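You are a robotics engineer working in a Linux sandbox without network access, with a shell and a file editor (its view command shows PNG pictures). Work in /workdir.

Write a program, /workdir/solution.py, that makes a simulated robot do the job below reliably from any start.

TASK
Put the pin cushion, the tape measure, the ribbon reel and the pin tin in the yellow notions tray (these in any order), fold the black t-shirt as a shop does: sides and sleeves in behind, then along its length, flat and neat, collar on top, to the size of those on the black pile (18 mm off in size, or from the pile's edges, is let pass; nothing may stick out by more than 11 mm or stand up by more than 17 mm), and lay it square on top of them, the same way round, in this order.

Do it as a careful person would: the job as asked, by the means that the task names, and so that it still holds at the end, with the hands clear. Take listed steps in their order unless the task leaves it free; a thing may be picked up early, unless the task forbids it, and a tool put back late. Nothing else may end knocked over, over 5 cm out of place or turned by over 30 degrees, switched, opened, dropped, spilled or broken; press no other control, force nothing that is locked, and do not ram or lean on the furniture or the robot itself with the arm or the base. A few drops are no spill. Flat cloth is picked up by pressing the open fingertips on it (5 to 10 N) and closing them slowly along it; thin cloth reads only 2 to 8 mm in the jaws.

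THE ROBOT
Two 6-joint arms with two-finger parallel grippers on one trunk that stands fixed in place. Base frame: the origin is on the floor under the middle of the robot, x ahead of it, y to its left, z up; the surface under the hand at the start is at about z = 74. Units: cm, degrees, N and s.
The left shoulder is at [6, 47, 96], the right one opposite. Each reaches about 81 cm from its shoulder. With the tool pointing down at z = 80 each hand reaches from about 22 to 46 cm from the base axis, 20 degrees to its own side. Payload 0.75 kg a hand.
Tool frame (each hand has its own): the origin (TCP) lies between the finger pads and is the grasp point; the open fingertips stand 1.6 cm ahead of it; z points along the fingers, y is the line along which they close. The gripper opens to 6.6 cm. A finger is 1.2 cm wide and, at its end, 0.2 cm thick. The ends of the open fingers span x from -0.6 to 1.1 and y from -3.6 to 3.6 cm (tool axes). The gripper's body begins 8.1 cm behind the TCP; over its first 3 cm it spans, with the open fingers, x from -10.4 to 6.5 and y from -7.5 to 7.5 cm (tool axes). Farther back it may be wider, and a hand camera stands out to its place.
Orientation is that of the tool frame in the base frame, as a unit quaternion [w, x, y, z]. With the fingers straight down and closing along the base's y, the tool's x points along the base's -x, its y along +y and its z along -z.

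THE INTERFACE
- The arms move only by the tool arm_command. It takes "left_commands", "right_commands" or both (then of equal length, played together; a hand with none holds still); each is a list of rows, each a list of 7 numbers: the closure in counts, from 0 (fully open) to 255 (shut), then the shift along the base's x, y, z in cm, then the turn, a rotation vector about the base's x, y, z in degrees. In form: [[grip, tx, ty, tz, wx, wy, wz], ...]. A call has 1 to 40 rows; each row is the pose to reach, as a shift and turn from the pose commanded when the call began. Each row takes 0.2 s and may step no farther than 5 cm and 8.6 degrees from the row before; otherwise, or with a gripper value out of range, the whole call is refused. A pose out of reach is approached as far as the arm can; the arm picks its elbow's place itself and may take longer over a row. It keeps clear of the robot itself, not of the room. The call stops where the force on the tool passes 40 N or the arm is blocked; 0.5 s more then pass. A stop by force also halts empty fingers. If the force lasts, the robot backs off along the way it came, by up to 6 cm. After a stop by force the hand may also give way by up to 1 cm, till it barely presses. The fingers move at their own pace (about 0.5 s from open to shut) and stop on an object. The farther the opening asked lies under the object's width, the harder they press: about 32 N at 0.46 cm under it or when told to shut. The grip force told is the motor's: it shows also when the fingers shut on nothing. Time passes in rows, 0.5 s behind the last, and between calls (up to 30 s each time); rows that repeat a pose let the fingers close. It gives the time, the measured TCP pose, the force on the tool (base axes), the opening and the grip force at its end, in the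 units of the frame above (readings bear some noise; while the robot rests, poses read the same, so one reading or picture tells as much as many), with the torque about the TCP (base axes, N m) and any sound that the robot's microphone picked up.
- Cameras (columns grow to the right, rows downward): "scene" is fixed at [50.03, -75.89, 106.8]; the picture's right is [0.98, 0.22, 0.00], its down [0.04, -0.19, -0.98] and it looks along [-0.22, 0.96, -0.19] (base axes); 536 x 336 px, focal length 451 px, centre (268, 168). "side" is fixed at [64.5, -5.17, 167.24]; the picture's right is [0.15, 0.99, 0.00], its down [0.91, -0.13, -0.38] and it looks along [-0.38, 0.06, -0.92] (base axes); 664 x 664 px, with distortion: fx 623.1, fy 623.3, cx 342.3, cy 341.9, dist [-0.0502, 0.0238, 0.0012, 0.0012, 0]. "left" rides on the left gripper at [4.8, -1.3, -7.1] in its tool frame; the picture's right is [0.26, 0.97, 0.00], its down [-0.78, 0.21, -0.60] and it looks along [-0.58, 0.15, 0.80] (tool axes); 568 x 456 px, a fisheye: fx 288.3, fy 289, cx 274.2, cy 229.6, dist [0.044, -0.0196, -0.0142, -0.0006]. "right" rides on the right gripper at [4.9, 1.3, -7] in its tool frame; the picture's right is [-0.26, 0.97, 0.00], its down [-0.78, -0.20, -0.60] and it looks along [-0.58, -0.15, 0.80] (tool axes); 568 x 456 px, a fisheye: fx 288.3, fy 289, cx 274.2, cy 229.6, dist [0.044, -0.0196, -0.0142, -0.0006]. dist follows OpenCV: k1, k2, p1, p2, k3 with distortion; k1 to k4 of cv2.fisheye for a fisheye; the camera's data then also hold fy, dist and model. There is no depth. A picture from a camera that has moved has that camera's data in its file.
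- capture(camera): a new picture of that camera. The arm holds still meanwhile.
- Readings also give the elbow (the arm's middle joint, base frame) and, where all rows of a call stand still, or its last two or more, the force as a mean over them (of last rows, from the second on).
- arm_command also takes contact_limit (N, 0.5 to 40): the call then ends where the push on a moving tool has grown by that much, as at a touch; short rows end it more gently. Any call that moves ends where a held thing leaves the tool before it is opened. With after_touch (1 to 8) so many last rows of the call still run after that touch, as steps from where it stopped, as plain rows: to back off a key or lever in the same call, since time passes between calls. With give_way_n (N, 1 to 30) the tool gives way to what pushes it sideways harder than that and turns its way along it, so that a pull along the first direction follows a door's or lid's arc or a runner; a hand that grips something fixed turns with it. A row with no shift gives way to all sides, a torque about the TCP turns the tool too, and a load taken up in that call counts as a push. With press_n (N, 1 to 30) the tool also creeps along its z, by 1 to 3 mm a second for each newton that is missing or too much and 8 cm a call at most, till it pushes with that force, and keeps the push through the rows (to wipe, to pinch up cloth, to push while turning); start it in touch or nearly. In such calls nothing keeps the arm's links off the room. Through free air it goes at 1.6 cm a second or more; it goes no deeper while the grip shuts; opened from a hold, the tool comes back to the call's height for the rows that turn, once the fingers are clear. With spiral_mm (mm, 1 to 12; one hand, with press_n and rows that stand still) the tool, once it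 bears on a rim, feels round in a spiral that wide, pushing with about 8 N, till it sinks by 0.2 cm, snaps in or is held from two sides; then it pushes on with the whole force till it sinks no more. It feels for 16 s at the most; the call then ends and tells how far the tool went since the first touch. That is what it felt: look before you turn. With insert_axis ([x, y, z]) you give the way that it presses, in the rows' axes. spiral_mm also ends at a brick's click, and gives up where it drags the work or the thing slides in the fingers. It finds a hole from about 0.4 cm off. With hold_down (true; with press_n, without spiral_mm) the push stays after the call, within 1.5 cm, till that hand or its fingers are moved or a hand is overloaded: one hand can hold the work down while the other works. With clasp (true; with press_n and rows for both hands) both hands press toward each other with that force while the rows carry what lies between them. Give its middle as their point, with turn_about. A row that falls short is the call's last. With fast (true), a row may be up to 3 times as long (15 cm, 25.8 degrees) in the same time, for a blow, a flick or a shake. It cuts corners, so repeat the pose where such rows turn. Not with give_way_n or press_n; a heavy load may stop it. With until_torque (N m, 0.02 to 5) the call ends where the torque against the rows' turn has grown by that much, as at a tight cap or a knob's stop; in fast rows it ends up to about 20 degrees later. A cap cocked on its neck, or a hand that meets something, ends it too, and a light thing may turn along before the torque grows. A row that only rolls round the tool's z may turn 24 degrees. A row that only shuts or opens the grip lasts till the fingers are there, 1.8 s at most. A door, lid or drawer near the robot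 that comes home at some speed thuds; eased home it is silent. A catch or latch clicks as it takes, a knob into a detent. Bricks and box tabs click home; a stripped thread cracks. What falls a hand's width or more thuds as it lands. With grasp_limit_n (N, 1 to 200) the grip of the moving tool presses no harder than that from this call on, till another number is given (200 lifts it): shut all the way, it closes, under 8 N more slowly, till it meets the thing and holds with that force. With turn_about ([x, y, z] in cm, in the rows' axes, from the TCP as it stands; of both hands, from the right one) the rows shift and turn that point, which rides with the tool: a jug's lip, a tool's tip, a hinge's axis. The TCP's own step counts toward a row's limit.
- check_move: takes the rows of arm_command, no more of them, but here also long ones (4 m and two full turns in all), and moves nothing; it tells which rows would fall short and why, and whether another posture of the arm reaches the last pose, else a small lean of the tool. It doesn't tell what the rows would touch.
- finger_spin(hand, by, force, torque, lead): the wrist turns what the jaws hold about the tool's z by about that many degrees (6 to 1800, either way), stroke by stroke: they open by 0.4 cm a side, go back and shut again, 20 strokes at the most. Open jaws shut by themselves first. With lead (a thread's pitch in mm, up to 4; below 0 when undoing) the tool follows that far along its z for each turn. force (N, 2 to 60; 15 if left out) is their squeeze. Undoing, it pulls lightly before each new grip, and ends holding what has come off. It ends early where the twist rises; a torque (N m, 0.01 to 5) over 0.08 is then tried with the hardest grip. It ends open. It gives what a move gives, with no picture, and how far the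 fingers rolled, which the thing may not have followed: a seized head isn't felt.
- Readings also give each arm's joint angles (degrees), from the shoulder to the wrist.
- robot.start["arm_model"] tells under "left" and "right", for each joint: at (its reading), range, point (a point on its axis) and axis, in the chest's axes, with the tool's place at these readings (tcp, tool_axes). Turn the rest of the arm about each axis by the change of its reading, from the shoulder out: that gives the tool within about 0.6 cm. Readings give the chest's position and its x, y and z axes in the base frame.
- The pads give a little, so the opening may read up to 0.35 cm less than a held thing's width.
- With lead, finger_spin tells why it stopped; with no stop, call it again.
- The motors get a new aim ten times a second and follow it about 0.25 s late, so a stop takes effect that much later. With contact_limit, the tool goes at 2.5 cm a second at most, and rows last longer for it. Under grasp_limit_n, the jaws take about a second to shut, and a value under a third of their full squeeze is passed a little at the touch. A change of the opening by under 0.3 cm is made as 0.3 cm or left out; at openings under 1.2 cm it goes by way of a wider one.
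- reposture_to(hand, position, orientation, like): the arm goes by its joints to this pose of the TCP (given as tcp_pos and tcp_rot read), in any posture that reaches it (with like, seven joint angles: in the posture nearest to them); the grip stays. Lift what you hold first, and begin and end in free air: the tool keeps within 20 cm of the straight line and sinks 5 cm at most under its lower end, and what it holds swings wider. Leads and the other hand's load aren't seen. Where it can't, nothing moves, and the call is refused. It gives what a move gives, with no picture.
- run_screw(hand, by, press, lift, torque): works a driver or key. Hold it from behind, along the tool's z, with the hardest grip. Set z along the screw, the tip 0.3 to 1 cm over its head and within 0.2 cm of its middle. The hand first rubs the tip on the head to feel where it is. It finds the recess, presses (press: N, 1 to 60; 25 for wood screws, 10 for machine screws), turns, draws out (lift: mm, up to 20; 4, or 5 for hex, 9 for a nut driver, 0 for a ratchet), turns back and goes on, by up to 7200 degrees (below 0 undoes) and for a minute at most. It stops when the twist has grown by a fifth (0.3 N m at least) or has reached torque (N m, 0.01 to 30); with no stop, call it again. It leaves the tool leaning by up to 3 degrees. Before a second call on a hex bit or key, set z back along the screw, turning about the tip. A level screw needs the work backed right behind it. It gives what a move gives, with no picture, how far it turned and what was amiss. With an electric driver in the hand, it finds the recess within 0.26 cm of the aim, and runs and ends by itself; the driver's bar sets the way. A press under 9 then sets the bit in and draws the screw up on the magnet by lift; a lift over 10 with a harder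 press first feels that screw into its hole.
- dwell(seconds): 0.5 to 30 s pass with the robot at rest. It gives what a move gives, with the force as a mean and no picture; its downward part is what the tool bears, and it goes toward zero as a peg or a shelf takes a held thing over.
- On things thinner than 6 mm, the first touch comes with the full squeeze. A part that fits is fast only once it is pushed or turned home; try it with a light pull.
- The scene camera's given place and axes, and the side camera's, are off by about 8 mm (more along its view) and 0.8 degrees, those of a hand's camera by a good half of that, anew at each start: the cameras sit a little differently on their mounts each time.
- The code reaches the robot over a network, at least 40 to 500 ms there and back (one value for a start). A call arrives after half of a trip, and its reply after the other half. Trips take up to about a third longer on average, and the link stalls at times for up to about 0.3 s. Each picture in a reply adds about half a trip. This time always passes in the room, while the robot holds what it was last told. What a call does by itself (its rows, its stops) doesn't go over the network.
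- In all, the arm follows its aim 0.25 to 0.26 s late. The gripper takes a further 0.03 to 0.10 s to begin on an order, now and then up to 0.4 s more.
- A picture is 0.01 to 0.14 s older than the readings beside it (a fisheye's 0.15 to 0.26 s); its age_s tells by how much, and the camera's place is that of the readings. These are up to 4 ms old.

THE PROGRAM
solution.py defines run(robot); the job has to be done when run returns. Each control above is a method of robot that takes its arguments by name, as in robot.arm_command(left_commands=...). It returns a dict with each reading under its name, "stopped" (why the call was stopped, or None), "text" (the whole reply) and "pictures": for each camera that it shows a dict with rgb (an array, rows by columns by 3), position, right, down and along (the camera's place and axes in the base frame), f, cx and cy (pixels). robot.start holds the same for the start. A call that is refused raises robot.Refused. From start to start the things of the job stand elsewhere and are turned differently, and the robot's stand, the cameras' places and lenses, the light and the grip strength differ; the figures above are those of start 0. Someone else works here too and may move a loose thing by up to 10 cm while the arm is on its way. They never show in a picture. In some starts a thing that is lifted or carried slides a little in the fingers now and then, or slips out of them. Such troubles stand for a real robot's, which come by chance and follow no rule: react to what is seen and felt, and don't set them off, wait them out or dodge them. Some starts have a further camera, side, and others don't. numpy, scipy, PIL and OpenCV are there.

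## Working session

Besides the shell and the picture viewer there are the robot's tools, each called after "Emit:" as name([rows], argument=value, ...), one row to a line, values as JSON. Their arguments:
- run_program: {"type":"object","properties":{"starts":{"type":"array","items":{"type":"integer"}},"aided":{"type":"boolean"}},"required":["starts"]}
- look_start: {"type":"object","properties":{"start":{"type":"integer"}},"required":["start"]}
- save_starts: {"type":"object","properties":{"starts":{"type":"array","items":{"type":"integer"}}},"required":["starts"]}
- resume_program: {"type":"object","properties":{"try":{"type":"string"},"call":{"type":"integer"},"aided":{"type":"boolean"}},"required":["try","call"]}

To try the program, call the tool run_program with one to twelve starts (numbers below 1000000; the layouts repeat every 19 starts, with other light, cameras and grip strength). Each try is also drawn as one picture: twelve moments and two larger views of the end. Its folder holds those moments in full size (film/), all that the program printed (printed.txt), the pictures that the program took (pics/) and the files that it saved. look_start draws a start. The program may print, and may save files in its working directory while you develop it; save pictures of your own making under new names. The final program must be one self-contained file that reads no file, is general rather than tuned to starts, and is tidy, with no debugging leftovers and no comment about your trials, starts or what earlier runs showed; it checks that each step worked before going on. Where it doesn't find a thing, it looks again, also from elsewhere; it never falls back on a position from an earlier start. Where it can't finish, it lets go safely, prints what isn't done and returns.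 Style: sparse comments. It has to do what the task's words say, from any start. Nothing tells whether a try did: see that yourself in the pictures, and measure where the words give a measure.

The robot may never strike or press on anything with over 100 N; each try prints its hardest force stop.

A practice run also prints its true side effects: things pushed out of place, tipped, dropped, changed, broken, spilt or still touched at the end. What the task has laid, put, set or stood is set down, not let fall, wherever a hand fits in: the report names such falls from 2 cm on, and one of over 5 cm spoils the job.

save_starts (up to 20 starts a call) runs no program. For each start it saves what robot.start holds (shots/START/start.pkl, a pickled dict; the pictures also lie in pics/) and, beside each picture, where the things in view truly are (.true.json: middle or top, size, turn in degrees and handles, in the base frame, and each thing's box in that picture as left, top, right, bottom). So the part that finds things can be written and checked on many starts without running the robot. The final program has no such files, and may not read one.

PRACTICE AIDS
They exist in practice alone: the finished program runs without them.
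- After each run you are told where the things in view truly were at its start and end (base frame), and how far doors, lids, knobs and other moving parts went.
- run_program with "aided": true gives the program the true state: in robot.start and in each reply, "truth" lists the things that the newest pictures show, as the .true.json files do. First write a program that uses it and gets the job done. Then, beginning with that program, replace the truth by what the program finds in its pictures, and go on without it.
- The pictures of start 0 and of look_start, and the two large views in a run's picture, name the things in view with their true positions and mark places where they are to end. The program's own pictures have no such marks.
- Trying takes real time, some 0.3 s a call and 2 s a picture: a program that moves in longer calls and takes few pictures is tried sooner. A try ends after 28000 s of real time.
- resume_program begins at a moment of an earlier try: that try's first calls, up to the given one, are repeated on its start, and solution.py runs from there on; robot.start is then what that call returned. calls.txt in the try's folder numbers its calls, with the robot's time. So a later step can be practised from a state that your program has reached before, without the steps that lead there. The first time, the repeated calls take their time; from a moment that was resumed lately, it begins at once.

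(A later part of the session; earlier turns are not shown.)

```bash
cd /workdir; mkdir -p tmp; python3 -c "
import pickle,cv2,numpy as np,json,glob
ims=[]
for s in range(19):
    d=pickle.load(open(f'shots/{s}/start.pkl','rb'))
    im=d['pictures']['side']['rgb'][:,:,::-1].copy()
    cv2.putText(im,str(s),(10,40),0,1.5,(0,0,255),3)
    ims.append(cv2.resize(im,(400,400),interpolation=cv2.INTER_AREA))
    T={}
    for f in glob.glob(f'shots/{s}/pics/*.true.json'):
        j=json.load(open(f))
        for t in (j if isinstance(j,list) else j['things']): T[t['name']]=t
    print(s,d['pictures']['side']['position'],d['pictures']['scene']['position'],d['left_tcp_pos'],d['right_tcp_pos'])
    for n in sorted(T): print('   ',{k:v for k,v in T[n].items() if 'box' not in k})
ims.append(ims[0]*0)
cv2.imwrite('tmp/m.png',np.vstack([np.hstack(ims[i*5:i*5+5]) for i in range(4)]))
" | head -150
```

```text
0 [ 64.5   -5.17 167.24] [ 50.03 -75.89 106.8 ] [35.72, 21.65, 101.69] [27.17, -9.63, 106.08]
    {'name': 'black t-shirt', 'centre': [47.1, -18.7, 77.0], 'corners': [[35.6, -12.0, 75.5], [48.9, -29.2, 75.3], [58.9, -19.2, 74.6], [44.4, -9.0, 74.9]], 'top_z': 82.8, 'own_corners': [[39.0, -18.8, 74.2], [46.7, -21.8, 74.4], [48.2, -27.3, 74.1], [39.4, -11.6, 74.1]], 'lies_open': 0.18, 'neck': [57.3, -18.5, 74.9]}
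    {'name': 'notions tray', 'centre': [52.1, 22.6, 75.5], 'size': [17.0, 17.0, 3.0], 'yaw': -87.0, 'tilt': 0, 'foot_top_z': [74.0, 77.0]}
    {'name': 'pin cushion', 'centre': [36.3, 24.5, 75.6], 'size': [4.6, 4.6, 3.2], 'yaw': -104.0, 'tilt': 0, 'foot_top_z': [74.0, 77.2]}
    {'name': 'pin tin', 'centre': [33.7, 4.4, 75.0], 'size': [5.0, 3.5, 2.0], 'yaw': -103.0, 'tilt': 0, 'foot_top_z': [74.0, 76.0]}
    {'name': 'ribbon reel', 'centre': [35.2, 12.5, 75.1], 'size': [4.8, 4.8, 2.2], 'yaw': 147.0, 'tilt': 0, 'foot_top_z': [74.0, 76.2]}
    {'name': 'tape measure', 'centre': [40.9, 1.6, 75.0], 'size': [5.4, 5.0, 2.0], 'yaw': 3.0, 'tilt': 0, 'foot_top_z': [74.0, 76.0]}
    {'name': 'yellow notions tray', 'top': [52.1, 22.6, 74.4], 'size': [16.0, 16.0], 'yaw': 93.0}
1 [ 60.72 -19.99 170.77] [-23.99  46.59 123.37] [31.59, 15.91, 109.41] [34.31, -7.92, 100.27]
    {'name': 'black t-shirt', 'centre': [47.7, -14.0, 77.0], 'corners': [[41.9, -2.0, 75.5], [43.3, -23.7, 75.3], [57.2, -21.1, 74.6], [50.9, -4.5, 74.9]], 'top_z': 82.8, 'own_corners': [[40.9, -9.6, 74.2], [45.7, -16.4, 74.4], [43.8, -21.8, 74.1], [45.3, -3.8, 74.1]], 'lies_open': 0.18, 'neck': [56.2, -19.5, 74.9]}
    {'name': 'pin cushion', 'centre': [52.1, 26.9, 75.6], 'size': [4.6, 4.6, 3.2], 'yaw': -74.0, 'tilt': 0, 'foot_top_z': [74.0, 77.2]}
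    {'name': 'pin tin', 'centre': [30.4, 12.7, 75.0], 'size': [5.0, 3.5, 2.0], 'yaw': -86.0, 'tilt': 0, 'foot_top_z': [74.0, 76.0]}
    {'name': 'ribbon reel', 'centre': [36.3, 27.0, 75.1], 'size': [4.8, 4.8, 2.2], 'yaw': -54.0, 'tilt': 0, 'foot_top_z': [74.0, 76.2]}
    {'name': 'tape measure', 'centre': [50.6, 7.1, 75.0], 'size': [5.4, 5.0, 2.0], 'yaw': -40.0, 'tilt': 0, 'foot_top_z': [74.0, 76.0]}
    {'name': 'yellow notions tray', 'top': [65.8, 16.6, 74.4], 'size': [16.0, 16.0], 'yaw': 86.0}
2 [ 62.91  -2.45 169.75] [ 72.34  75.85 119.66] [33.88, 24.46, 108.31] [35.06, -3.27, 99.67]
    {'name': 'black t-shirt', 'centre': [54.2, -8.5, 77.0], 'corners': [[45.3, 1.4, 75.5], [52.8, -19.1, 75.3], [65.4, -12.6, 74.6], [54.6, 1.5, 74.9]], 'top_z': 82.8, 'own_corners': [[46.5, -6.2, 74.2], [53.0, -11.3, 74.4], [52.7, -17.0, 74.1], [49.0, 0.6, 74.1]], 'lies_open': 0.18, 'neck': [64.0, -11.4, 74.9]}
    {'name': 'notions tray', 'centre': [59.3, 21.1, 75.5], 'size': [17.0, 17.0, 3.0], 'yaw': -122.0, 'tilt': 0, 'foot_top_z': [74.0, 77.0]}
    {'name': 'pin cushion', 'centre': [42.5, 35.1, 75.6], 'size': [4.6, 4.6, 3.2], 'yaw': -86.0, 'tilt': 0, 'foot_top_z': [74.0, 77.2]}
    {'name': 'pin tin', 'centre': [30.9, 17.5, 75.0], 'size': [5.0, 3.5, 2.0], 'yaw': -132.0, 'tilt': 0, 'foot_top_z': [74.0, 76.0]}
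    {'name': 'ribbon reel', 'centre': [37.0, 26.9, 75.1], 'size': [4.8, 4.8, 2.2], 'yaw': -101.0, 'tilt': 0, 'foot_top_z': [74.0, 76.2]}
    {'name': 'tape measure', 'centre': [42.1, 15.5, 75.0], 'size': [5.4, 5.0, 2.0], 'yaw': -54.0, 'tilt': 0, 'foot_top_z': [74.0, 76.0]}
    {'name': 'yellow notions tray', 'top': [59.3, 21.1, 74.4], 'size': [16.0, 16.0], 'yaw': 58.0}
3 [ 54.93 -26.46 170.29] [  5.26 -74.35 116.63] [33.14, 12.08, 101.06] [33.77, -9.97, 97.37]
    {'name': 'black t-shirt', 'centre': [50.2, -26.9, 77.0], 'corners': [[40.9, -17.3, 75.5], [49.1, -37.5, 75.3], [61.4, -30.6, 74.6], [50.2, -16.9, 74.9]], 'top_z': 82.8, 'own_corners': [[42.4, -24.8, 74.2], [49.0, -29.8, 74.4], [48.9, -35.5, 74.1], [44.7, -18.0, 74.1]], 'lies_open': 0.18, 'neck': [60.0, -29.4, 74.9]}
    {'name': 'notions tray', 'centre': [61.5, 12.9, 75.5], 'size': [17.0, 17.0, 3.0], 'yaw': -86.0, 'tilt': 0, 'foot_top_z': [74.0, 77.0]}
    {'name': 'pin cushion', 'centre': [46.9, 21.3, 75.6], 'size': [4.6, 4.6, 3.2], 'yaw': -169.0, 'tilt': 0, 'foot_top_z': [74.0, 77.2]}
    {'name': 'pin tin', 'centre': [31.6, 6.3, 75.0], 'size': [5.0, 3.5, 2.0], 'yaw': -83.0, 'tilt': 0, 'foot_top_z': [74.0, 76.0]}
    {'name': 'ribbon reel', 'centre': [34.3, 23.9, 75.1], 'size': [4.8, 4.8, 2.2], 'yaw': 32.0, 'tilt': 0, 'foot_top_z': [74.0, 76.2]}
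    {'name': 'tape measure', 'centre': [45.1, 9.0, 75.0], 'size': [5.4, 5.0, 2.0], 'yaw': -31.0, 'tilt': 0, 'foot_top_z': [74.0, 76.0]}
    {'name': 'yellow notions tray', 'top': [61.5, 12.9, 74.4], 'size': [16.0, 16.0], 'yaw': 94.0}
4 [ 51.51 -31.33 169.52] [ 77.5  -74.89 107.84] [38.68, 15.4, 97.41] [27.63, -8.35, 106.15]
    {'name': 'black t-shirt', 'centre': [52.1, -31.8, 77.0], 'corners': [[40.4, -25.3, 75.5], [54.1, -42.3, 75.3], [63.9, -32.1, 74.6], [49.2, -22.2, 74.9]], 'top_z': 82.8, 'own_corners': [[44.0, -32.1, 74.2], [51.8, -34.9, 74.4], [53.3, -40.4, 74.1], [44.2, -24.8, 74.1]], 'lies_open': 0.18, 'neck': [62.3, -31.4, 74.9]}
    {'name': 'notions tray', 'centre': [62.5, 7.5, 75.5], 'size': [17.0, 17.0, 3.0], 'yaw': -91.0, 'tilt': 0, 'foot_top_z': [74.0, 77.0]}
    {'name': 'pin cushion', 'centre': [43.3, 22.3, 75.6], 'size': [4.6, 4.6, 3.2], 'yaw': -124.0, 'tilt': 0, 'foot_top_z': [74.0, 77.2]}
    {'name': 'pin tin', 'centre': [47.8, 2.2, 75.0], 'size': [5.0, 3.5, 2.0], 'yaw': -110.0, 'tilt': 0, 'foot_top_z': [74.0, 76.0]}
    {'name': 'ribbon reel', 'centre': [34.8, 20.1, 75.1], 'size': [4.8, 4.8, 2.2], 'yaw': -114.0, 'tilt': 0, 'foot_top_z': [74.0, 76.2]}
    {'name': 'tape measure', 'centre': [36.3, 7.7, 75.0], 'size': [5.4, 5.0, 2.0], 'yaw': -33.0, 'tilt': 0, 'foot_top_z': [74.0, 76.0]}
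    {'name': 'yellow notions tray', 'top': [62.5, 7.5, 74.4], 'size': [16.0, 16.0], 'yaw': 89.0}
5 [ 29.21 -14.4  173.07] [ 72.97 107.5  122.38] [26.28, 11.99, 107.47] [32.65, -13.29, 101.67]
    {'name': 'black t-shirt', 'centre': [63.2, -24.0, 77.0], 'corners': [[51.5, -17.5, 75.5], [65.2, -34.5, 75.3], [75.0, -24.3, 74.6], [60.4, -14.4, 74.9]], 'top_z': 82.8, 'own_corners': [[55.1, -24.2, 74.2], [62.9, -27.1, 74.4], [64.4, -32.6, 74.1], [55.4, -17.0, 74.1]], 'lies_open': 0.18, 'neck': [73.4, -23.6, 74.9]}
    {'name': 'pin cushion', 'centre': [45.0, 22.1, 75.6], 'size': [4.6, 4.6, 3.2], 'yaw': -80.0, 'tilt': 0, 'foot_top_z': [74.0, 77.2]}
    {'name': 'pin tin', 'centre': [33.8, 14.9, 75.0], 'size': [5.0, 3.5, 2.0], 'yaw': -98.0, 'tilt': 0, 'foot_top_z': [74.0, 76.0]}
    {'name': 'ribbon reel', 'centre': [46.8, 8.5, 75.1], 'size': [4.8, 4.8, 2.2], 'yaw': -94.0, 'tilt': 0, 'foot_top_z': [74.0, 76.2]}
    {'name': 'tape measure', 'centre': [39.1, 6.8, 75.0], 'size': [5.4, 5.0, 2.0], 'yaw': -4.0, 'tilt': 0, 'foot_top_z': [74.0, 76.0]}
    {'name': 'yellow notions tray', 'top': [63.4, 12.6, 74.4], 'size': [16.0, 16.0], 'yaw': 55.0}
6 [ 35.86   6.83 177.06] [ 19.73  88.75 105.49] [40.09, 34.86, 109.89] [34.9, -4.9, 101.23]
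    {'name': 'black t-shirt', 'centre': [56.0, -20.3, 77.0], 'corners': [[45.0, -12.7, 75.5], [56.9, -30.9, 75.3], [67.7, -21.8, 74.6], [54.1, -10.5, 74.9]], 'top_z': 82.8, 'own_corners': [[47.9, -19.8, 74.2], [55.4, -23.4, 74.4], [56.3, -29.0, 74.1], [48.9, -12.6, 74.1]], 'lies_open': 0.18, 'neck': [66.2, -21.0, 74.9]}
    {'name': 'notions tray', 'centre': [64.9, 28.1, 75.5], 'size': [17.0, 17.0, 3.0], 'yaw': -59.0, 'tilt': 0, 'foot_top_z': [74.0, 77.0]}
    {'name': 'pin cushion', 'centre': [48.7, 32.9, 75.6], 'size': [4.6, 4.6, 3.2], 'yaw': -174.0, 'tilt': 0, 'foot_top_z': [74.0, 77.2]}
    {'name': 'pin tin', 'centre': [32.5, 14.0, 75.0], 'size': [5.0, 3.5, 2.0], 'yaw': -56.0, 'tilt': 0, 'foot_top_z': [74.0, 76.0]}
    {'name': 'ribbon reel', 'centre': [31.2, 25.5, 75.1], 'size': [4.8, 4.8, 2.2], 'yaw': -104.0, 'tilt': 0, 'foot_top_z': [74.0, 76.2]}
    {'name': 'tape measure', 'centre': [41.5, 11.0, 75.0], 'size': [5.4, 5.0, 2.0], 'yaw': -36.0, 'tilt': 0, 'foot_top_z': [74.0, 76.0]}
    {'name': 'yellow notions tray', 'top': [64.9, 28.1, 74.4], 'size': [16.0, 16.0], 'yaw': 121.0}
7 [ 47.66 -16.56 173.8 ] [ 56.66 -77.33 118.76] [37.63, 18.06, 99.89] [27.19, -9.61, 107.34]
    {'name': 'black t-shirt', 'centre': [52.3, -29.4, 77.0], 'corners': [[47.2, -17.0, 75.5], [47.4, -38.8, 75.3], [61.4, -37.0, 74.6], [56.1, -20.0, 74.9]], 'top_z': 82.8, 'own_corners': [[45.8, -24.5, 74.2], [50.2, -31.6, 74.4], [47.9, -36.9, 74.1], [50.5, -19.0, 74.1]], 'lies_open': 0.18, 'neck': [60.5, -35.4, 74.9]}
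    {'name': 'notions tray', 'centre': [67.0, 14.4, 75.5], 'size': [17.0, 17.0, 3.0], 'yaw': -109.0, 'tilt': 0, 'foot_top_z': [74.0, 77.0]}
    {'name': 'pin cushion', 'centre': [45.4, 26.9, 75.6], 'size': [4.6, 4.6, 3.2], 'yaw': -177.0, 'tilt': 0, 'foot_top_z': [74.0, 77.2]}
    {'name': 'pin tin', 'centre': [41.7, 3.8, 75.0], 'size': [5.0, 3.5, 2.0], 'yaw': -87.0, 'tilt': 0, 'foot_top_z': [74.0, 76.0]}
    {'name': 'ribbon reel', 'centre': [35.7, 12.6, 75.1], 'size': [4.8, 4.8, 2.2], 'yaw': -58.0, 'tilt': 0, 'foot_top_z': [74.0, 76.2]}
    {'name': 'tape measure', 'centre': [49.1, 7.7, 75.0], 'size': [5.4, 5.0, 2.0], 'yaw': 13.0, 'tilt': 0, 'foot_top_z': [74.0, 76.0]}
    {'name': 'yellow notions tray', 'top': [67.0, 14.4, 74.4], 'size': [16.0, 16.0], 'yaw': 71.0}
8 [ 33.66  -2.13 172.62] [ 26.39 108.59 126.86] [30.36, 18.13, 109.83] [33.72, -9.94, 97.35]
    {'name': 'black t-shirt', 'centre': [57.2, -29.6, 77.0], 'corners': [[48.2, -19.8, 75.5], [55.9, -40.2, 75.3], [68.4, -33.6, 74.6], [57.5, -19.6, 74.9]], 'top_z': 82.8, 'own_corners': [[49.5, -27.4, 74.2], [56.0, -32.5, 74.4], [55.8, -38.2, 74.1], [52.0, -20.5, 74.1]], 'lies_open': 0.18, 'neck': [67.1, -32.4, 74.9]}
    {'name': 'notions tray', 'centre': [62.7, 12.9, 75.5], 'size': [17.0, 17.0, 3.0], 'yaw': -85.0, 'tilt': 0, 'foot_top_z': [74.0, 77.0]}
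    {'name': 'pin cushion', 'centre': [44.6, 26.8, 75.6], 'size': [4.6, 4.6, 3.2], 'yaw': -107.0, 'tilt': 0, 'foot_top_z': [74.0, 77.2]}
    {'name': 'pin tin', 'centre': [42.6, 0.4, 75.0], 'size': [5.0, 3.5, 2.0], 'yaw': -133.0, 'tilt': 0, 'foot_top_z': [74.0, 76.0]}
    {'name': 'ribbon reel', 'centre': [42.0, 18.3, 75.1], 'size': [4.8, 4.8, 2.2], 'yaw': 62.0, 'tilt': 0, 'foot_top_z': [74.0, 76.2]}
    {'name': 'tape measure', 'centre': [45.6, 9.7, 75.0], 'size': [5.4, 5.0, 2.0], 'yaw': -17.0, 'tilt': 0, 'foot_top_z': [74.0, 76.0]}
    {'name': 'yellow notions tray', 'top': [62.7, 12.9, 74.4], 'size': [16.0, 16.0], 'yaw': 95.0}
9 [ 58.54  -7.81 168.38] [  4.13  82.97 110.4 ] [34.2, 30.5, 99.86] [28.71, 2.24, 97.27]
    {'name': 'black t-shirt', 'centre': [55.9, -15.3, 77.0], 'corners': [[43.8, -9.6, 75.5], [58.7, -25.5, 75.3], [67.8, -14.7, 74.6], [52.3, -5.9, 74.9]], 'top_z': 82.8, 'own_corners': [[47.9, -16.1, 74.2], [55.8, -18.4, 74.4], [57.8, -23.7, 74.1], [47.6, -8.9, 74.1]], 'lies_open': 0.18, 'neck': [66.0, -14.1, 74.9]}
    {'name': 'notions tray', 'centre': [55.1, 25.2, 75.5], 'size': [17.0, 17.0, 3.0], 'yaw': -99.0, 'tilt': 0, 'foot_top_z': [74.0, 77.0]}
    {'name': 'pin cushion', 'centre': [41.3, 40.4, 75.6], 'size': [4.6, 4.6, 3.2], 'yaw': -104.0, 'tilt': 0, 'foot_top_z': [74.0, 77.2]}
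    {'name': 'pin tin', 'centre': [30.8, 16.8, 75.0], 'size': [5.0, 3.5, 2.0], 'yaw': -103.0, 'tilt': 0, 'foot_top_z': [74.0, 76.0]}
    {'name': 'ribbon reel', 'centre': [33.3, 37.9, 75.1], 'size': [4.8, 4.8, 2.2], 'yaw': -85.0, 'tilt': 0, 'foot_top_z': [74.0, 76.2]}
    {'name': 'tape measure', 'centre': [31.7, 29.1, 75.0], 'size': [5.4, 5.0, 2.0], 'yaw': 3.0, 'tilt': 0, 'foot_top_z': [74.0, 76.0]}
    {'name': 'yellow notions tray', 'top': [55.1, 25.2, 74.4], 'size': [16.0, 16.0], 'yaw': 81.0}
10 [ 75.79  -9.85 206.7 ] [ 67.51 -74.4  119.56] [31.53, 15.96, 105.55] [27.57, -8.4, 106.43]
    {'name': 'black t-shirt', 'centre': [51.4, -23.0, 77.0], 'corners': [[42.3, -13.3, 75.5], [50.2, -33.6, 75.3], [62.7, -26.9, 74.6], [51.6, -13.0, 74.9]], 'top_z': 82.8, 'own_corners': [[43.7, -20.8, 74.2], [50.2, -25.9, 74.4], [50.1, -31.6, 74.1], [46.1, -14.0, 74.1]], 'lies_open': 0.18, 'neck': [61.3, -25.7, 74.9]}
    {'name': 'pin cushion', 'centre': [48.7, 24.2, 75.6], 'size': [4.6, 4.6, 3.2], 'yaw': -123.0, 'tilt': 0, 'foot_top_z': [74.0, 77.2]}
    {'name': 'pin tin', 'centre': [34.8, 5.1, 75.0], 'size': [5.0, 3.5, 2.0], 'yaw': -149.0, 'tilt': 0, 'foot_top_z': [74.0, 76.0]}
    {'name': 'ribbon reel', 'centre': [36.3, 14.5, 75.1], 'size': [4.8, 4.8, 2.2], 'yaw': -65.0, 'tilt': 0, 'foot_top_z': [74.0, 76.2]}
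    {'name': 'tape measure', 'centre': [43.9, 3.9, 75.0], 'size': [5.4, 5.0, 2.0], 'yaw': -24.0, 'tilt': 0, 'foot_top_z': [74.0, 76.0]}
    {'name': 'yellow notions tray', 'top': [66.9, 18.6, 74.4], 'size': [16.0, 16.0], 'yaw': 56.0}
11 [ 50.45   6.62 173.72] [ 42.82 -79.23 106.72] [36.5, 20.17, 101.66] [28.2, -6.18, 104.9]
    {'name': 'black t-shirt', 'centre': [57.9, -27.8, 77.0], 'corners': [[49.4, -17.5, 75.5], [56.1, -38.3, 75.3], [68.9, -32.3, 74.6], [58.8, -17.8, 74.9]], 'top_z': 82.8, 'own_corners': [[50.3, -25.1, 74.2], [56.6, -30.5, 74.4], [56.0, -36.2, 74.1], [53.1, -18.4, 74.1]], 'lies_open': 0.17, 'neck': [67.6, -31.1, 74.9]}
    {'name': 'notions tray', 'centre': [64.6, 17.7, 75.5], 'size': [17.0, 17.0, 3.0], 'yaw': -74.0, 'tilt': 0, 'foot_top_z': [74.0, 77.0]}
    {'name': 'pin cushion', 'centre': [49.1, 27.0, 75.6], 'size': [4.6, 4.6, 3.2], 'yaw': -77.0, 'tilt': 0, 'foot_top_z': [74.0, 77.2]}
    {'name': 'pin tin', 'centre': [46.7, 4.4, 75.0], 'size': [5.0, 3.5, 2.0], 'yaw': -7.0, 'tilt': 0, 'foot_top_z': [74.0, 76.0]}
    {'name': 'ribbon reel', 'centre': [38.5, 23.8, 75.1], 'size': [4.8, 4.8, 2.2], 'yaw': -91.0, 'tilt': 0, 'foot_top_z': [74.0, 76.2]}
    {'name': 'tape measure', 'centre': [35.7, 10.1, 75.0], 'size': [5.4, 5.0, 2.0], 'yaw': -7.0, 'tilt': 0, 'foot_top_z': [74.0, 76.0]}
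    {'name': 'yellow notions tray', 'top': [64.6, 17.7, 74.4], 'size': [16.0, 16.0], 'yaw': 106.0}
12 [ 63.49   5.65 171.09] [ 44.98  83.99 107.01] [35.93, 21.27, 104.71] [27.33, -9.32, 107.4]
    {'name': 'black t-shirt', 'centre': [51.2, -27.8, 77.0], 'corners': [[42.8, -17.5, 75.5], [49.3, -38.2, 75.3], [62.2, -32.3, 74.6], [52.1, -17.7, 74.9]], 'top_z': 82.8, 'own_corners': [[43.7, -25.1, 74.2], [49.9, -30.5, 74.4], [49.3, -36.2, 74.1], [46.5, -18.4, 74.1]], 'lies_open': 0.18, 'neck': [60.9, -31.1, 74.9]}
    {'name': 'notions tray', 'centre': [58.1, 24.5, 75.5], 'size': [17.0, 17.0, 3.0], 'yaw': -117.0, 'tilt': 0, 'foot_top_z': [74.0, 77.0]}
    {'name': 'pin cushion', 'centre': [39.6, 26.7, 75.6], 'size': [4.6, 4.6, 3.2], 'yaw': -80.0, 'tilt': 0, 'foot_top_z': [74.0, 77.2]}
    {'name': 'pin tin', 'centre': [41.5, 5.8, 75.0], 'size': [5.0, 3.5, 2.0], 'yaw': -82.0, 'tilt': 0, 'foot_top_z': [74.0, 76.0]}
    {'name': 'ribbon reel', 'centre': [33.3, 19.4, 75.1], 'size': [4.8, 4.8, 2.2], 'yaw': -96.0, 'tilt': 0, 'foot_top_z': [74.0, 76.2]}
    {'name': 'tape measure', 'centre': [30.6, 8.0, 75.0], 'size': [5.4, 5.0, 2.0], 'yaw': -65.0, 'tilt': 0, 'foot_top_z': [74.0, 76.0]}
    {'name': 'yellow notions tray', 'top': [58.1, 24.5, 74.4], 'size': [16.0, 16.0], 'yaw': 63.0}
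13 [ 12.   -10.49 169.24] [ 17.88  88.16 107.93] [41.63, 32.97, 100.04] [35.27, 0.02, 97.16]
    {'name': 'black t-shirt', 'centre': [58.3, -16.3, 77.0], 'corners': [[51.2, -5.0, 75.5], [55.1, -26.4, 75.3], [68.6, -22.2, 74.6], [60.5, -6.5, 74.9]], 'top_z': 82.8, 'own_corners': [[51.2, -12.6, 74.2], [56.6, -18.9, 74.4], [55.3, -24.4, 74.1], [54.8, -6.4, 74.1]], 'lies_open': 0.18, 'neck': [67.5, -20.8, 74.9]}
    {'name': 'notions tray', 'centre': [58.3, 31.2, 75.5], 'size': [17.0, 17.0, 3.0], 'yaw': -120.0, 'tilt': 0, 'foot_top_z': [74.0, 77.0]}
    {'name': 'pin cushion', 'centre': [40.3, 33.8, 75.6], 'size': [4.6, 4.6, 3.2], 'yaw': -57.0, 'tilt': 0, 'foot_top_z': [74.0, 77.2]}
    {'name': 'pin tin', 'centre': [31.3, 23.6, 75.0], 'size': [5.0, 3.5, 2.0], 'yaw': -66.0, 'tilt': 0, 'foot_top_z': [74.0, 76.0]}
    {'name': 'ribbon reel', 'centre': [38.6, 25.3, 75.1], 'size': [4.8, 4.8, 2.2], 'yaw': -100.0, 'tilt': 0, 'foot_top_z': [74.0, 76.2]}
    {'name': 'tape measure', 'centre': [31.0, 11.4, 75.0], 'size': [5.4, 5.0, 2.0], 'yaw': 10.0, 'tilt': 0, 'foot_top_z': [74.0, 76.0]}
    {'name': 'yellow notions tray', 'top': [58.3, 31.2, 74.4], 'size': [16.0, 16.0], 'yaw': 60.0}
14 [ 58.18  -2.99 175.98] [ 60.73 -79.99 108.19] [35.33, 22.27, 104.1] [34.22, -8.28, 97.31]
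    {'name': 'black t-shirt', 'centre': [59.5, -19.9, 77.0], 'corners': [[50.4, -10.2, 75.5], [58.3, -30.5, 75.3], [70.8, -23.8, 74.6], [59.7, -9.9, 74.9]], 'top_z': 82.8, 'own_corners': [[51.8, -17.7, 74.2], [58.3, -22.8, 74.4], [58.2, -28.5, 74.1], [54.2, -10.9, 74.1]], 'lies_open': 0.18, 'neck': [69.4, -22.6, 74.9]}
    {'name': 'notions tray', 'centre': [65.9, 19.9, 75.5], 'size': [17.0, 17.0, 3.0], 'yaw': -98.0, 'tilt': 0, 'foot_top_z': [74.0, 77.0]}
    {'name': 'pin cushion', 'centre': [45.4, 21.3, 75.6], 'size': [4.6, 4.6, 3.2], 'yaw': -101.0, 'tilt': 0, 'foot_top_z': [74.0, 77.2]}
    {'name': 'pin tin', 'centre': [48.3, 2.0, 75.0], 'size': [5.0, 3.5, 2.0], 'yaw': -127.0, 'tilt': 0, 'foot_top_z': [74.0, 76.0]}
    {'name': 'ribbon reel', 'centre': [35.5, 27.9, 75.1], 'size': [4.8, 4.8, 2.2], 'yaw': -14.0, 'tilt': 0, 'foot_top_z': [74.0, 76.2]}
    {'name': 'tape measure', 'centre': [39.8, 12.6, 75.0], 'size': [5.4, 5.0, 2.0], 'yaw': 60.0, 'tilt': 0, 'foot_top_z': [74.0, 76.0]}
    {'name': 'yellow notions tray', 'top': [65.9, 19.9, 74.4], 'size': [16.0, 16.0], 'yaw': 82.0}
15 [ 65.71  19.68 168.97] [ 31.77 -64.47 124.  ] [34.94, 22.9, 107.23] [34.69, -6.29, 102.92]
    {'name': 'black t-shirt', 'centre': [54.7, -13.5, 77.0], 'corners': [[45.9, -3.5, 75.5], [53.2, -24.0, 75.3], [65.9, -17.7, 74.6], [55.2, -3.5, 74.9]], 'top_z': 82.8, 'own_corners': [[47.1, -11.1, 74.2], [53.5, -16.3, 74.4], [53.1, -22.0, 74.1], [49.6, -4.3, 74.1]], 'lies_open': 0.18, 'neck': [64.5, -16.5, 74.9]}
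    {'name': 'notions tray', 'centre': [61.4, 16.3, 75.5], 'size': [17.0, 17.0, 3.0], 'yaw': -67.0, 'tilt': 0, 'foot_top_z': [74.0, 77.0]}
    {'name': 'pin cushion', 'centre': [33.7, 22.6, 75.6], 'size': [4.6, 4.6, 3.2], 'yaw': -94.0, 'tilt': 0, 'foot_top_z': [74.0, 77.2]}
    {'name': 'pin tin', 'centre': [36.1, 15.4, 75.0], 'size': [5.0, 3.5, 2.0], 'yaw': 12.0, 'tilt': 0, 'foot_top_z': [74.0, 76.0]}
    {'name': 'ribbon reel', 'centre': [45.3, 38.1, 75.1], 'size': [4.8, 4.8, 2.2], 'yaw': -70.0, 'tilt': 0, 'foot_top_z': [74.0, 76.2]}
    {'name': 'tape measure', 'centre': [41.5, 24.4, 75.0], 'size': [5.4, 5.0, 2.0], 'yaw': -9.0, 'tilt': 0, 'foot_top_z': [74.0, 76.0]}
    {'name': 'yellow notions tray', 'top': [61.4, 16.3, 74.4], 'size': [16.0, 16.0], 'yaw': 113.0}
16 [ 49.62 -15.03 209.97] [ 46.88  82.73 121.08] [34.74, 23.26, 105.49] [28.3, -5.65, 106.63]
    {'name': 'black t-shirt', 'centre': [57.8, -22.8, 77.0], 'corners': [[50.1, -12.0, 75.5], [55.2, -33.1, 75.3], [68.5, -28.2, 74.6], [59.4, -12.9, 74.9]], 'top_z': 82.8, 'own_corners': [[50.5, -19.6, 74.2], [56.3, -25.5, 74.4], [55.3, -31.1, 74.1], [53.7, -13.2, 74.1]], 'lies_open': 0.18, 'neck': [67.2, -26.8, 74.9]}
    {'name': 'pin cushion', 'centre': [51.0, 27.4, 75.6], 'size': [4.6, 4.6, 3.2], 'yaw': -80.0, 'tilt': 0, 'foot_top_z': [74.0, 77.2]}
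    {'name': 'pin tin', 'centre': [47.5, 10.4, 75.0], 'size': [5.0, 3.5, 2.0], 'yaw': -79.0, 'tilt': 0, 'foot_top_z': [74.0, 76.0]}
    {'name': 'ribbon reel', 'centre': [40.3, 31.6, 75.1], 'size': [4.8, 4.8, 2.2], 'yaw': -85.0, 'tilt': 0, 'foot_top_z': [74.0, 76.2]}
    {'name': 'tape measure', 'centre': [45.3, 17.7, 75.0], 'size': [5.4, 5.0, 2.0], 'yaw': -6.0, 'tilt': 0, 'foot_top_z': [74.0, 76.0]}
    {'name': 'yellow notions tray', 'top': [68.5, 17.7, 74.4], 'size': [16.0, 16.0], 'yaw': 123.0}
17 [ 58.75   0.66 173.16] [ 57.53 -74.69 122.8 ] [35.75, 21.59, 101.33] [32.72, -13.24, 105.23]
    {'name': 'black t-shirt', 'centre': [52.7, -23.0, 77.0], 'corners': [[44.0, -12.9, 75.5], [51.0, -33.5, 75.3], [63.8, -27.3, 74.6], [53.4, -12.9, 74.9]], 'top_z': 82.8, 'own_corners': [[45.1, -20.4, 74.2], [51.4, -25.8, 74.4], [51.0, -31.5, 74.1], [47.8, -13.7, 74.1]], 'lies_open': 0.18, 'neck': [62.5, -26.1, 74.9]}
    {'name': 'notions tray', 'centre': [64.3, 8.8, 75.5], 'size': [17.0, 17.0, 3.0], 'yaw': -68.0, 'tilt': 0, 'foot_top_z': [74.0, 77.0]}
    {'name': 'pin cushion', 'centre': [48.5, 24.7, 75.6], 'size': [4.6, 4.6, 3.2], 'yaw': -64.0, 'tilt': 0, 'foot_top_z': [74.0, 77.2]}
    {'name': 'pin tin', 'centre': [36.0, 15.0, 75.0], 'size': [5.0, 3.5, 2.0], 'yaw': -96.0, 'tilt': 0, 'foot_top_z': [74.0, 76.0]}
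    {'name': 'ribbon reel', 'centre': [36.6, 22.3, 75.1], 'size': [4.8, 4.8, 2.2], 'yaw': -81.0, 'tilt': 0, 'foot_top_z': [74.0, 76.2]}
    {'name': 'tape measure', 'centre': [46.1, 3.1, 75.0], 'size': [5.4, 5.0, 2.0], 'yaw': 1.0, 'tilt': 0, 'foot_top_z': [74.0, 76.0]}
    {'name': 'yellow notions tray', 'top': [64.3, 8.8, 74.4], 'size': [16.0, 16.0], 'yaw': 112.0}
18 [ 56.93 -25.16 167.85] [ 20.88 -78.36 114.9 ] [33.91, 9.55, 97.34] [37.5, -18.23, 99.73]
    {'name': 'black t-shirt', 'centre': [53.2, -22.9, 77.0], 'corners': [[41.0, -17.3, 75.5], [56.1, -33.1, 75.3], [65.1, -22.2, 74.6], [49.6, -13.5, 74.9]], 'top_z': 82.8, 'own_corners': [[45.2, -23.8, 74.2], [53.2, -26.0, 74.4], [55.1, -31.3, 74.1], [44.8, -16.5, 74.1]], 'lies_open': 0.18, 'neck': [63.3, -21.6, 74.9]}
    {'name': 'notions tray', 'centre': [58.4, 4.6, 75.5], 'size': [17.0, 17.0, 3.0], 'yaw': -78.0, 'tilt': 0, 'foot_top_z': [74.0, 77.0]}
    {'name': 'pin cushion', 'centre': [43.1, 22.7, 75.6], 'size': [4.6, 4.6, 3.2], 'yaw': -127.0, 'tilt': 0, 'foot_top_z': [74.0, 77.2]}
    {'name': 'pin tin', 'centre': [30.0, 2.0, 75.0], 'size': [5.0, 3.5, 2.0], 'yaw': -36.0, 'tilt': 0, 'foot_top_z': [74.0, 76.0]}
    {'name': 'ribbon reel', 'centre': [30.1, 12.5, 75.1], 'size': [4.8, 4.8, 2.2], 'yaw': -110.0, 'tilt': 0, 'foot_top_z': [74.0, 76.2]}
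    {'name': 'tape measure', 'centre': [39.1, 0.7, 75.0], 'size': [5.4, 5.0, 2.0], 'yaw': 89.0, 'tilt': 0, 'foot_top_z': [74.0, 76.0]}
    {'name': 'yellow notions tray', 'top': [58.4, 4.6, 74.4], 'size': [16.0, 16.0], 'yaw': 102.0}
```

View /workdir/tmp/m.png

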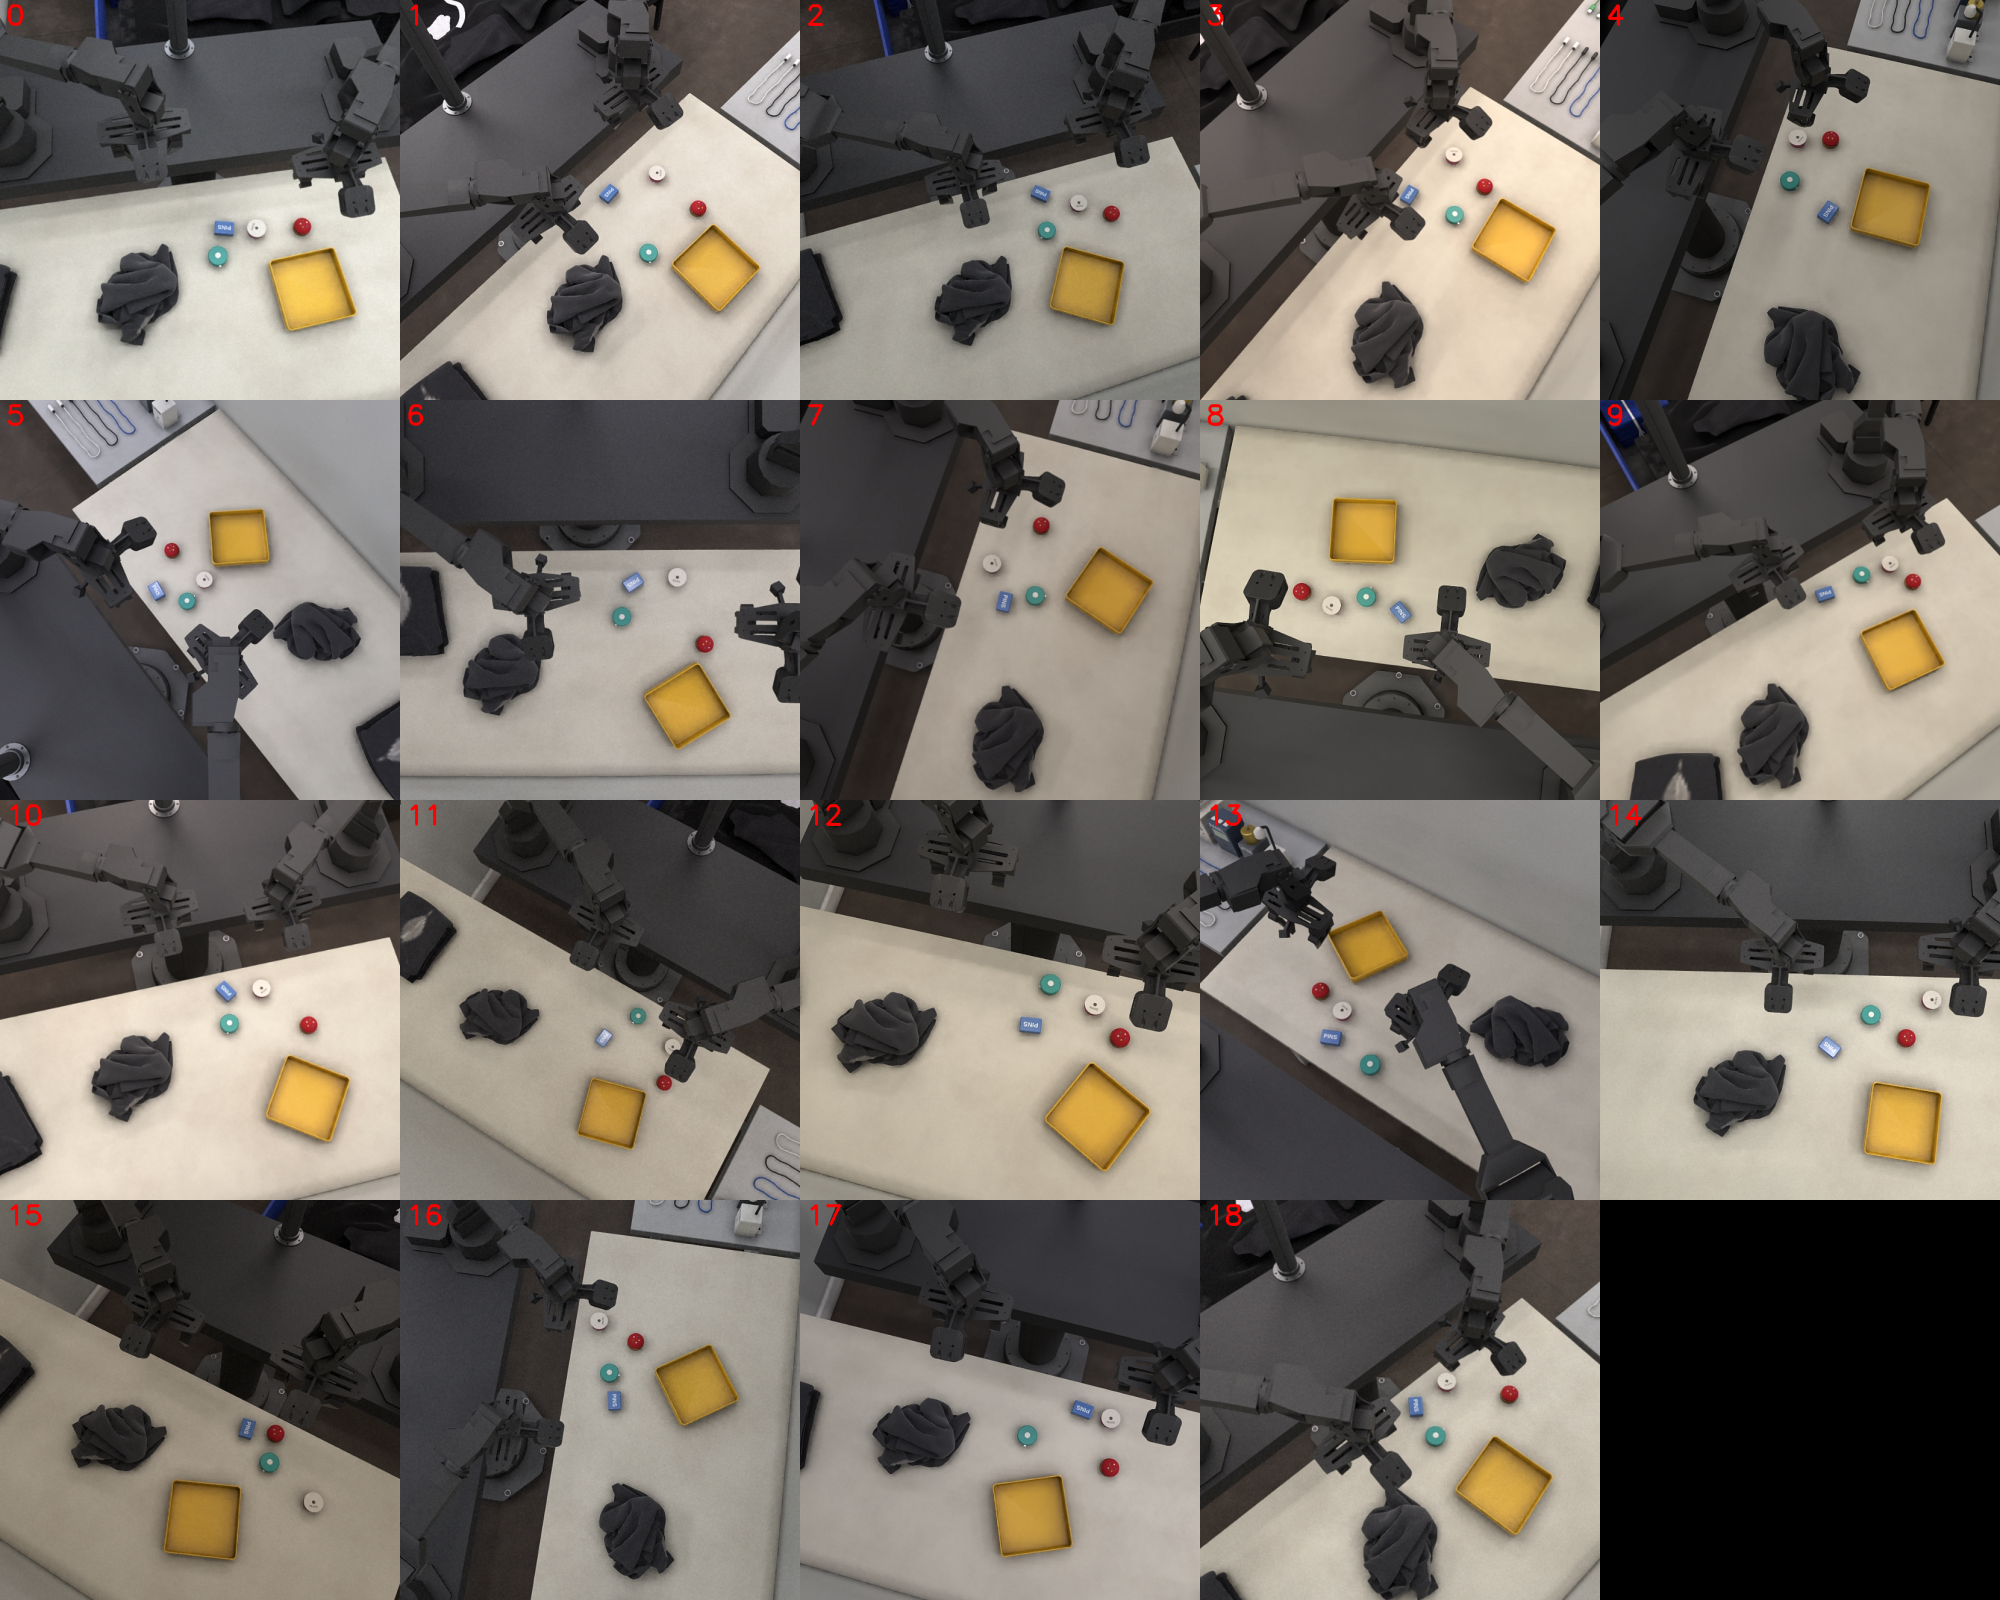

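Emit:
save_starts(starts=[19,20,21,38,57,100,101,102,1003,1004,1005,20006,20007,300008,300009,555555,777777,999998,999999,123456])

```text
shots/19: start.pkl, pics/000_scene.true.json, pics/000_right.true.json, pics/000_left.true.json, pics/000_side.true.json
shots/20: start.pkl, pics/000_scene.true.json, pics/000_right.true.json, pics/000_left.true.json, pics/000_side.true.json
shots/21: start.pkl, pics/000_scene.true.json, pics/000_right.true.json, pics/000_left.true.json, pics/000_side.true.json
shots/38: start.pkl, pics/000_scene.true.json, pics/000_right.true.json, pics/000_left.true.json, pics/000_side.true.json
shots/57: start.pkl, pics/000_scene.true.json, pics/000_right.true.json, pics/000_left.true.json, pics/000_side.true.json
shots/100: start.pkl, pics/000_scene.true.json, pics/000_right.true.json, pics/000_left.true.json, pics/000_side.true.json
shots/101: start.pkl, pics/000_scene.true.json, pics/000_right.true.json, pics/000_left.true.json, pics/000_side.true.json
shots/102: start.pkl, pics/000_scene.true.json, pics/000_right.true.json, pics/000_left.true.json, pics/000_side.true.json
shots/1003: start.pkl, pics/000_scene.true.json, pics/000_right.true.json, pics/000_left.true.json, pics/000_side.true.json
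shots/1004: start.pkl, pics/000_scene.true.json, pics/000_right.true.json, pics/000_left.true.json, pics/000_side.true.json
shots/1005: start.pkl, pics/000_scene.true.json, pics/000_right.true.json, pics/000_left.true.json, pics/000_side.true.json
shots/20006: start.pkl, pics/000_scene.true.json, pics/000_right.true.json, pics/000_left.true.json, pics/000_side.true.json
shots/20007: start.pkl, pics/000_scene.true.json, pics/000_right.true.json, pics/000_left.true.json, pics/000_side.true.json
shots/300008: start.pkl, pics/000_scene.true.json, pics/000_right.true.json, pics/000_left.true.json, pics/000_side.true.json
shots/300009: start.pkl, pics/000_scene.true.json, pics/000_right.true.json, pics/000_left.true.json, pics/000_side.true.json
shots/555555: start.pkl, pics/000_scene.true.json, pics/000_right.true.json, pics/000_left.true.json, pics/000_side.true.json
shots/777777: start.pkl, pics/000_scene.true.json, pics/000_right.true.json, pics/000_left.true.json, pics/000_side.true.json
shots/999998: start.pkl, pics/000_scene.true.json, pics/000_right.true.json, pics/000_left.true.json, pics/000_side.true.json
shots/999999: start.pkl, pics/000_scene.true.json, pics/000_right.true.json, pics/000_left.true.json, pics/000_side.true.json
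shots/123456: start.pkl, pics/000_scene.true.json, pics/000_right.true.json, pics/000_left.true.json, pics/000_side.true.json
```

Emit:
look_start(start=9)

```text
time_s: 0.0
left_tcp_pos: [34.2, 30.5, 99.86]
left_tcp_rot: [-0.006, 0.002, 1.0, 0.004]
left_force: [-0.9, 0.3, 0.2]
left_ft_torque: [0.01, 0.03, -0.02]
left_gripper_width: 6.59
left_grip_force: 0.0
left_joint angles: [30.4, -4.3, 0.0, 106.9, 0.0, 78.3, 30.2]
left_elbow: [9.21, 45.08, 126.39]
right_tcp_pos: [28.71, 2.24, 97.27]
right_tcp_rot: [-0.004, -0.003, 1.0, -0.008]
right_force: [0.0, -0.6, -0.3]
right_ft_torque: [0.0, -0.04, -0.02]
right_gripper_width: 6.59
right_grip_force: 0.0
right_joint angles: [65.2, 42.8, 0.0, 41.0, 0.0, 97.2, 64.9]
right_elbow: [16.4, -24.5, 114.0]
chest position: [0.0, -0.01, 95.99]
chest axes: [[1.0, 0.0, 0.0], [0.0, 1.0, 0.0], [0.0, 0.0, 1.0]]
pictures: runs/003_start9/pics/000_scene.png, runs/003_start9/pics/000_right.png, runs/003_start9/pics/000_left.png, runs/003_start9/pics/000_side.png
```

```bash
cd /workdir; python3 -c "
import pickle,cv2,numpy as np,json,glob
ims=[]
for s in [19, 20, 21, 38, 57, 100, 101, 102, 1003, 1004, 1005, 20006, 20007, 300008, 300009, 555555, 777777, 999998, 999999, 123456]:
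    d=pickle.load(open(f'shots/{s}/start.pkl','rb'))
    im=d['pictures']['side']['rgb'][:,:,::-1].copy()
    cv2.putText(im,str(s)+' '+str(s%19),(10,40),0,1.5,(0,0,255),3)
    ims.append(cv2.resize(im,(400,400),interpolation=cv2.INTER_AREA))
    T={}
    for f in glob.glob(f'shots/{s}/pics/*.true.json'):
        j=json.load(open(f))
        for t in (j if isinstance(j,list) else j['things']): T[t['name']]=t
    print(s,s%19,d['pictures']['side']['position'],d['pictures']['side']['rgb'].shape,d['pictures']['side']['f'],T['black t-shirt']['centre'],T['black t-shirt']['neck'],list(T))
cv2.imwrite('tmp/m.png',np.vstack([np.hstack(ims[i*5:i*5+5]) for i in range(4)]))
"
```

```text
19 0 [ 28.5  -29.94 203.74] (664, 664, 3) 857.3 [47.1, -18.7, 77.0] [57.3, -18.5, 74.9] ['pin cushion', 'yellow notions tray', 'tape measure', 'ribbon reel', 'pin tin', 'black t-shirt', 'notions tray']
20 1 [ 68.4   12.9  170.97] (664, 664, 3) 656.0 [47.7, -14.0, 77.0] [56.3, -19.5, 74.9] ['pin cushion', 'yellow notions tray', 'tape measure', 'ribbon reel', 'pin tin', 'black t-shirt', 'notions tray']
21 2 [ 33.83   1.7  173.7 ] (664, 664, 3) 633.8 [54.2, -8.5, 77.0] [64.0, -11.4, 74.9] ['pin cushion', 'yellow notions tray', 'tape measure', 'ribbon reel', 'pin tin', 'black t-shirt', 'notions tray']
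38 0 [ 56.48 -21.37 203.87] (664, 664, 3) 857.3 [47.1, -18.7, 77.0] [57.3, -18.5, 74.9] ['pin cushion', 'yellow notions tray', 'tape measure', 'ribbon reel', 'pin tin', 'black t-shirt', 'notions tray']
57 0 [ 56.04   0.46 170.39] (664, 664, 3) 662.9 [47.1, -18.7, 77.0] [57.3, -18.5, 74.9] ['pin cushion', 'yellow notions tray', 'tape measure', 'ribbon reel', 'pin tin', 'black t-shirt', 'notions tray']
100 5 [ 21.29 -23.54 169.32] (664, 664, 3) 559.7 [63.2, -24.0, 77.0] [73.4, -23.6, 74.9] ['pin cushion', 'yellow notions tray', 'tape measure', 'ribbon reel', 'pin tin', 'black t-shirt', 'notions tray']
101 6 [ 52.31  -5.29 175.43] (664, 664, 3) 577.1 [56.0, -20.4, 77.0] [66.2, -21.0, 74.9] ['pin cushion', 'yellow notions tray', 'tape measure', 'ribbon reel', 'pin tin', 'black t-shirt', 'notions tray']
102 7 [ 58.93 -15.67 172.68] (664, 664, 3) 626.1 [52.3, -29.4, 77.0] [60.5, -35.4, 74.9] ['pin cushion', 'yellow notions tray', 'tape measure', 'ribbon reel', 'pin tin', 'black t-shirt', 'notions tray']
1003 15 [ 50.09   0.96 172.67] (664, 664, 3) 651.0 [54.7, -13.5, 77.0] [64.5, -16.5, 74.9] ['pin cushion', 'yellow notions tray', 'tape measure', 'ribbon reel', 'pin tin', 'black t-shirt', 'notions tray']
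1004 16 [ 57.66   2.3  211.17] (664, 664, 3) 857.3 [57.8, -22.8, 77.0] [67.2, -26.8, 74.9] ['pin cushion', 'yellow notions tray', 'tape measure', 'ribbon reel', 'pin tin', 'black t-shirt', 'notions tray']
1005 17 [ 36.31 -31.35 168.22] (664, 664, 3) 703.0 [52.7, -23.0, 77.0] [62.5, -26.1, 74.9] ['pin cushion', 'yellow notions tray', 'tape measure', 'ribbon reel', 'pin tin', 'black t-shirt', 'notions tray']
20006 18 [ 27.33   3.14 173.27] (664, 664, 3) 539.4 [53.2, -22.9, 77.0] [63.3, -21.6, 74.9] ['pin cushion', 'yellow notions tray', 'tape measure', 'ribbon reel', 'pin tin', 'black t-shirt', 'notions tray']
20007 0 [ 33.37 -10.98 172.31] (664, 664, 3) 546.5 [47.1, -18.7, 77.0] [57.3, -18.5, 74.9] ['pin cushion', 'yellow notions tray', 'tape measure', 'ribbon reel', 'pin tin', 'black t-shirt', 'notions tray']
300008 17 [ 30.98 -15.51 172.36] (664, 664, 3) 574.4 [52.7, -23.0, 77.0] [62.5, -26.1, 74.9] ['pin cushion', 'yellow notions tray', 'tape measure', 'ribbon reel', 'pin tin', 'black t-shirt', 'notions tray']
300009 18 [ 45.34 -31.7  167.82] (664, 664, 3) 655.5 [53.2, -22.9, 77.0] [63.3, -21.6, 74.9] ['pin cushion', 'yellow notions tray', 'tape measure', 'ribbon reel', 'pin tin', 'black t-shirt', 'notions tray']
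555555 14 [ 35.44   1.15 177.16] (664, 664, 3) 601.3 [59.5, -19.9, 77.0] [69.4, -22.6, 74.9] ['pin cushion', 'yellow notions tray', 'tape measure', 'ribbon reel', 'pin tin', 'black t-shirt', 'notions tray']
777777 12 [ 59.49  11.69 171.86] (664, 664, 3) 631.9 [51.2, -27.8, 77.0] [60.9, -31.1, 74.9] ['pin cushion', 'yellow notions tray', 'tape measure', 'ribbon reel', 'pin tin', 'black t-shirt', 'notions tray']
999998 9 [ 59.99  15.86 170.14] (664, 664, 3) 597.5 [55.9, -15.3, 77.0] [66.0, -14.1, 74.9] ['pin cushion', 'yellow notions tray', 'tape measure', 'ribbon reel', 'pin tin', 'black t-shirt', 'notions tray']
999999 10 [ 49.01  -8.25 175.9 ] (664, 664, 3) 616.6 [51.4, -23.0, 77.0] [61.3, -25.7, 74.9] ['pin cushion', 'yellow notions tray', 'tape measure', 'ribbon reel', 'pin tin', 'black t-shirt', 'notions tray']
123456 13 [ 58.44  22.29 172.64] (664, 664, 3) 633.0 [58.3, -16.3, 77.0] [67.5, -20.8, 74.9] ['pin cushion', 'yellow notions tray', 'tape measure', 'ribbon reel', 'pin tin', 'black t-shirt', 'notions tray']
```

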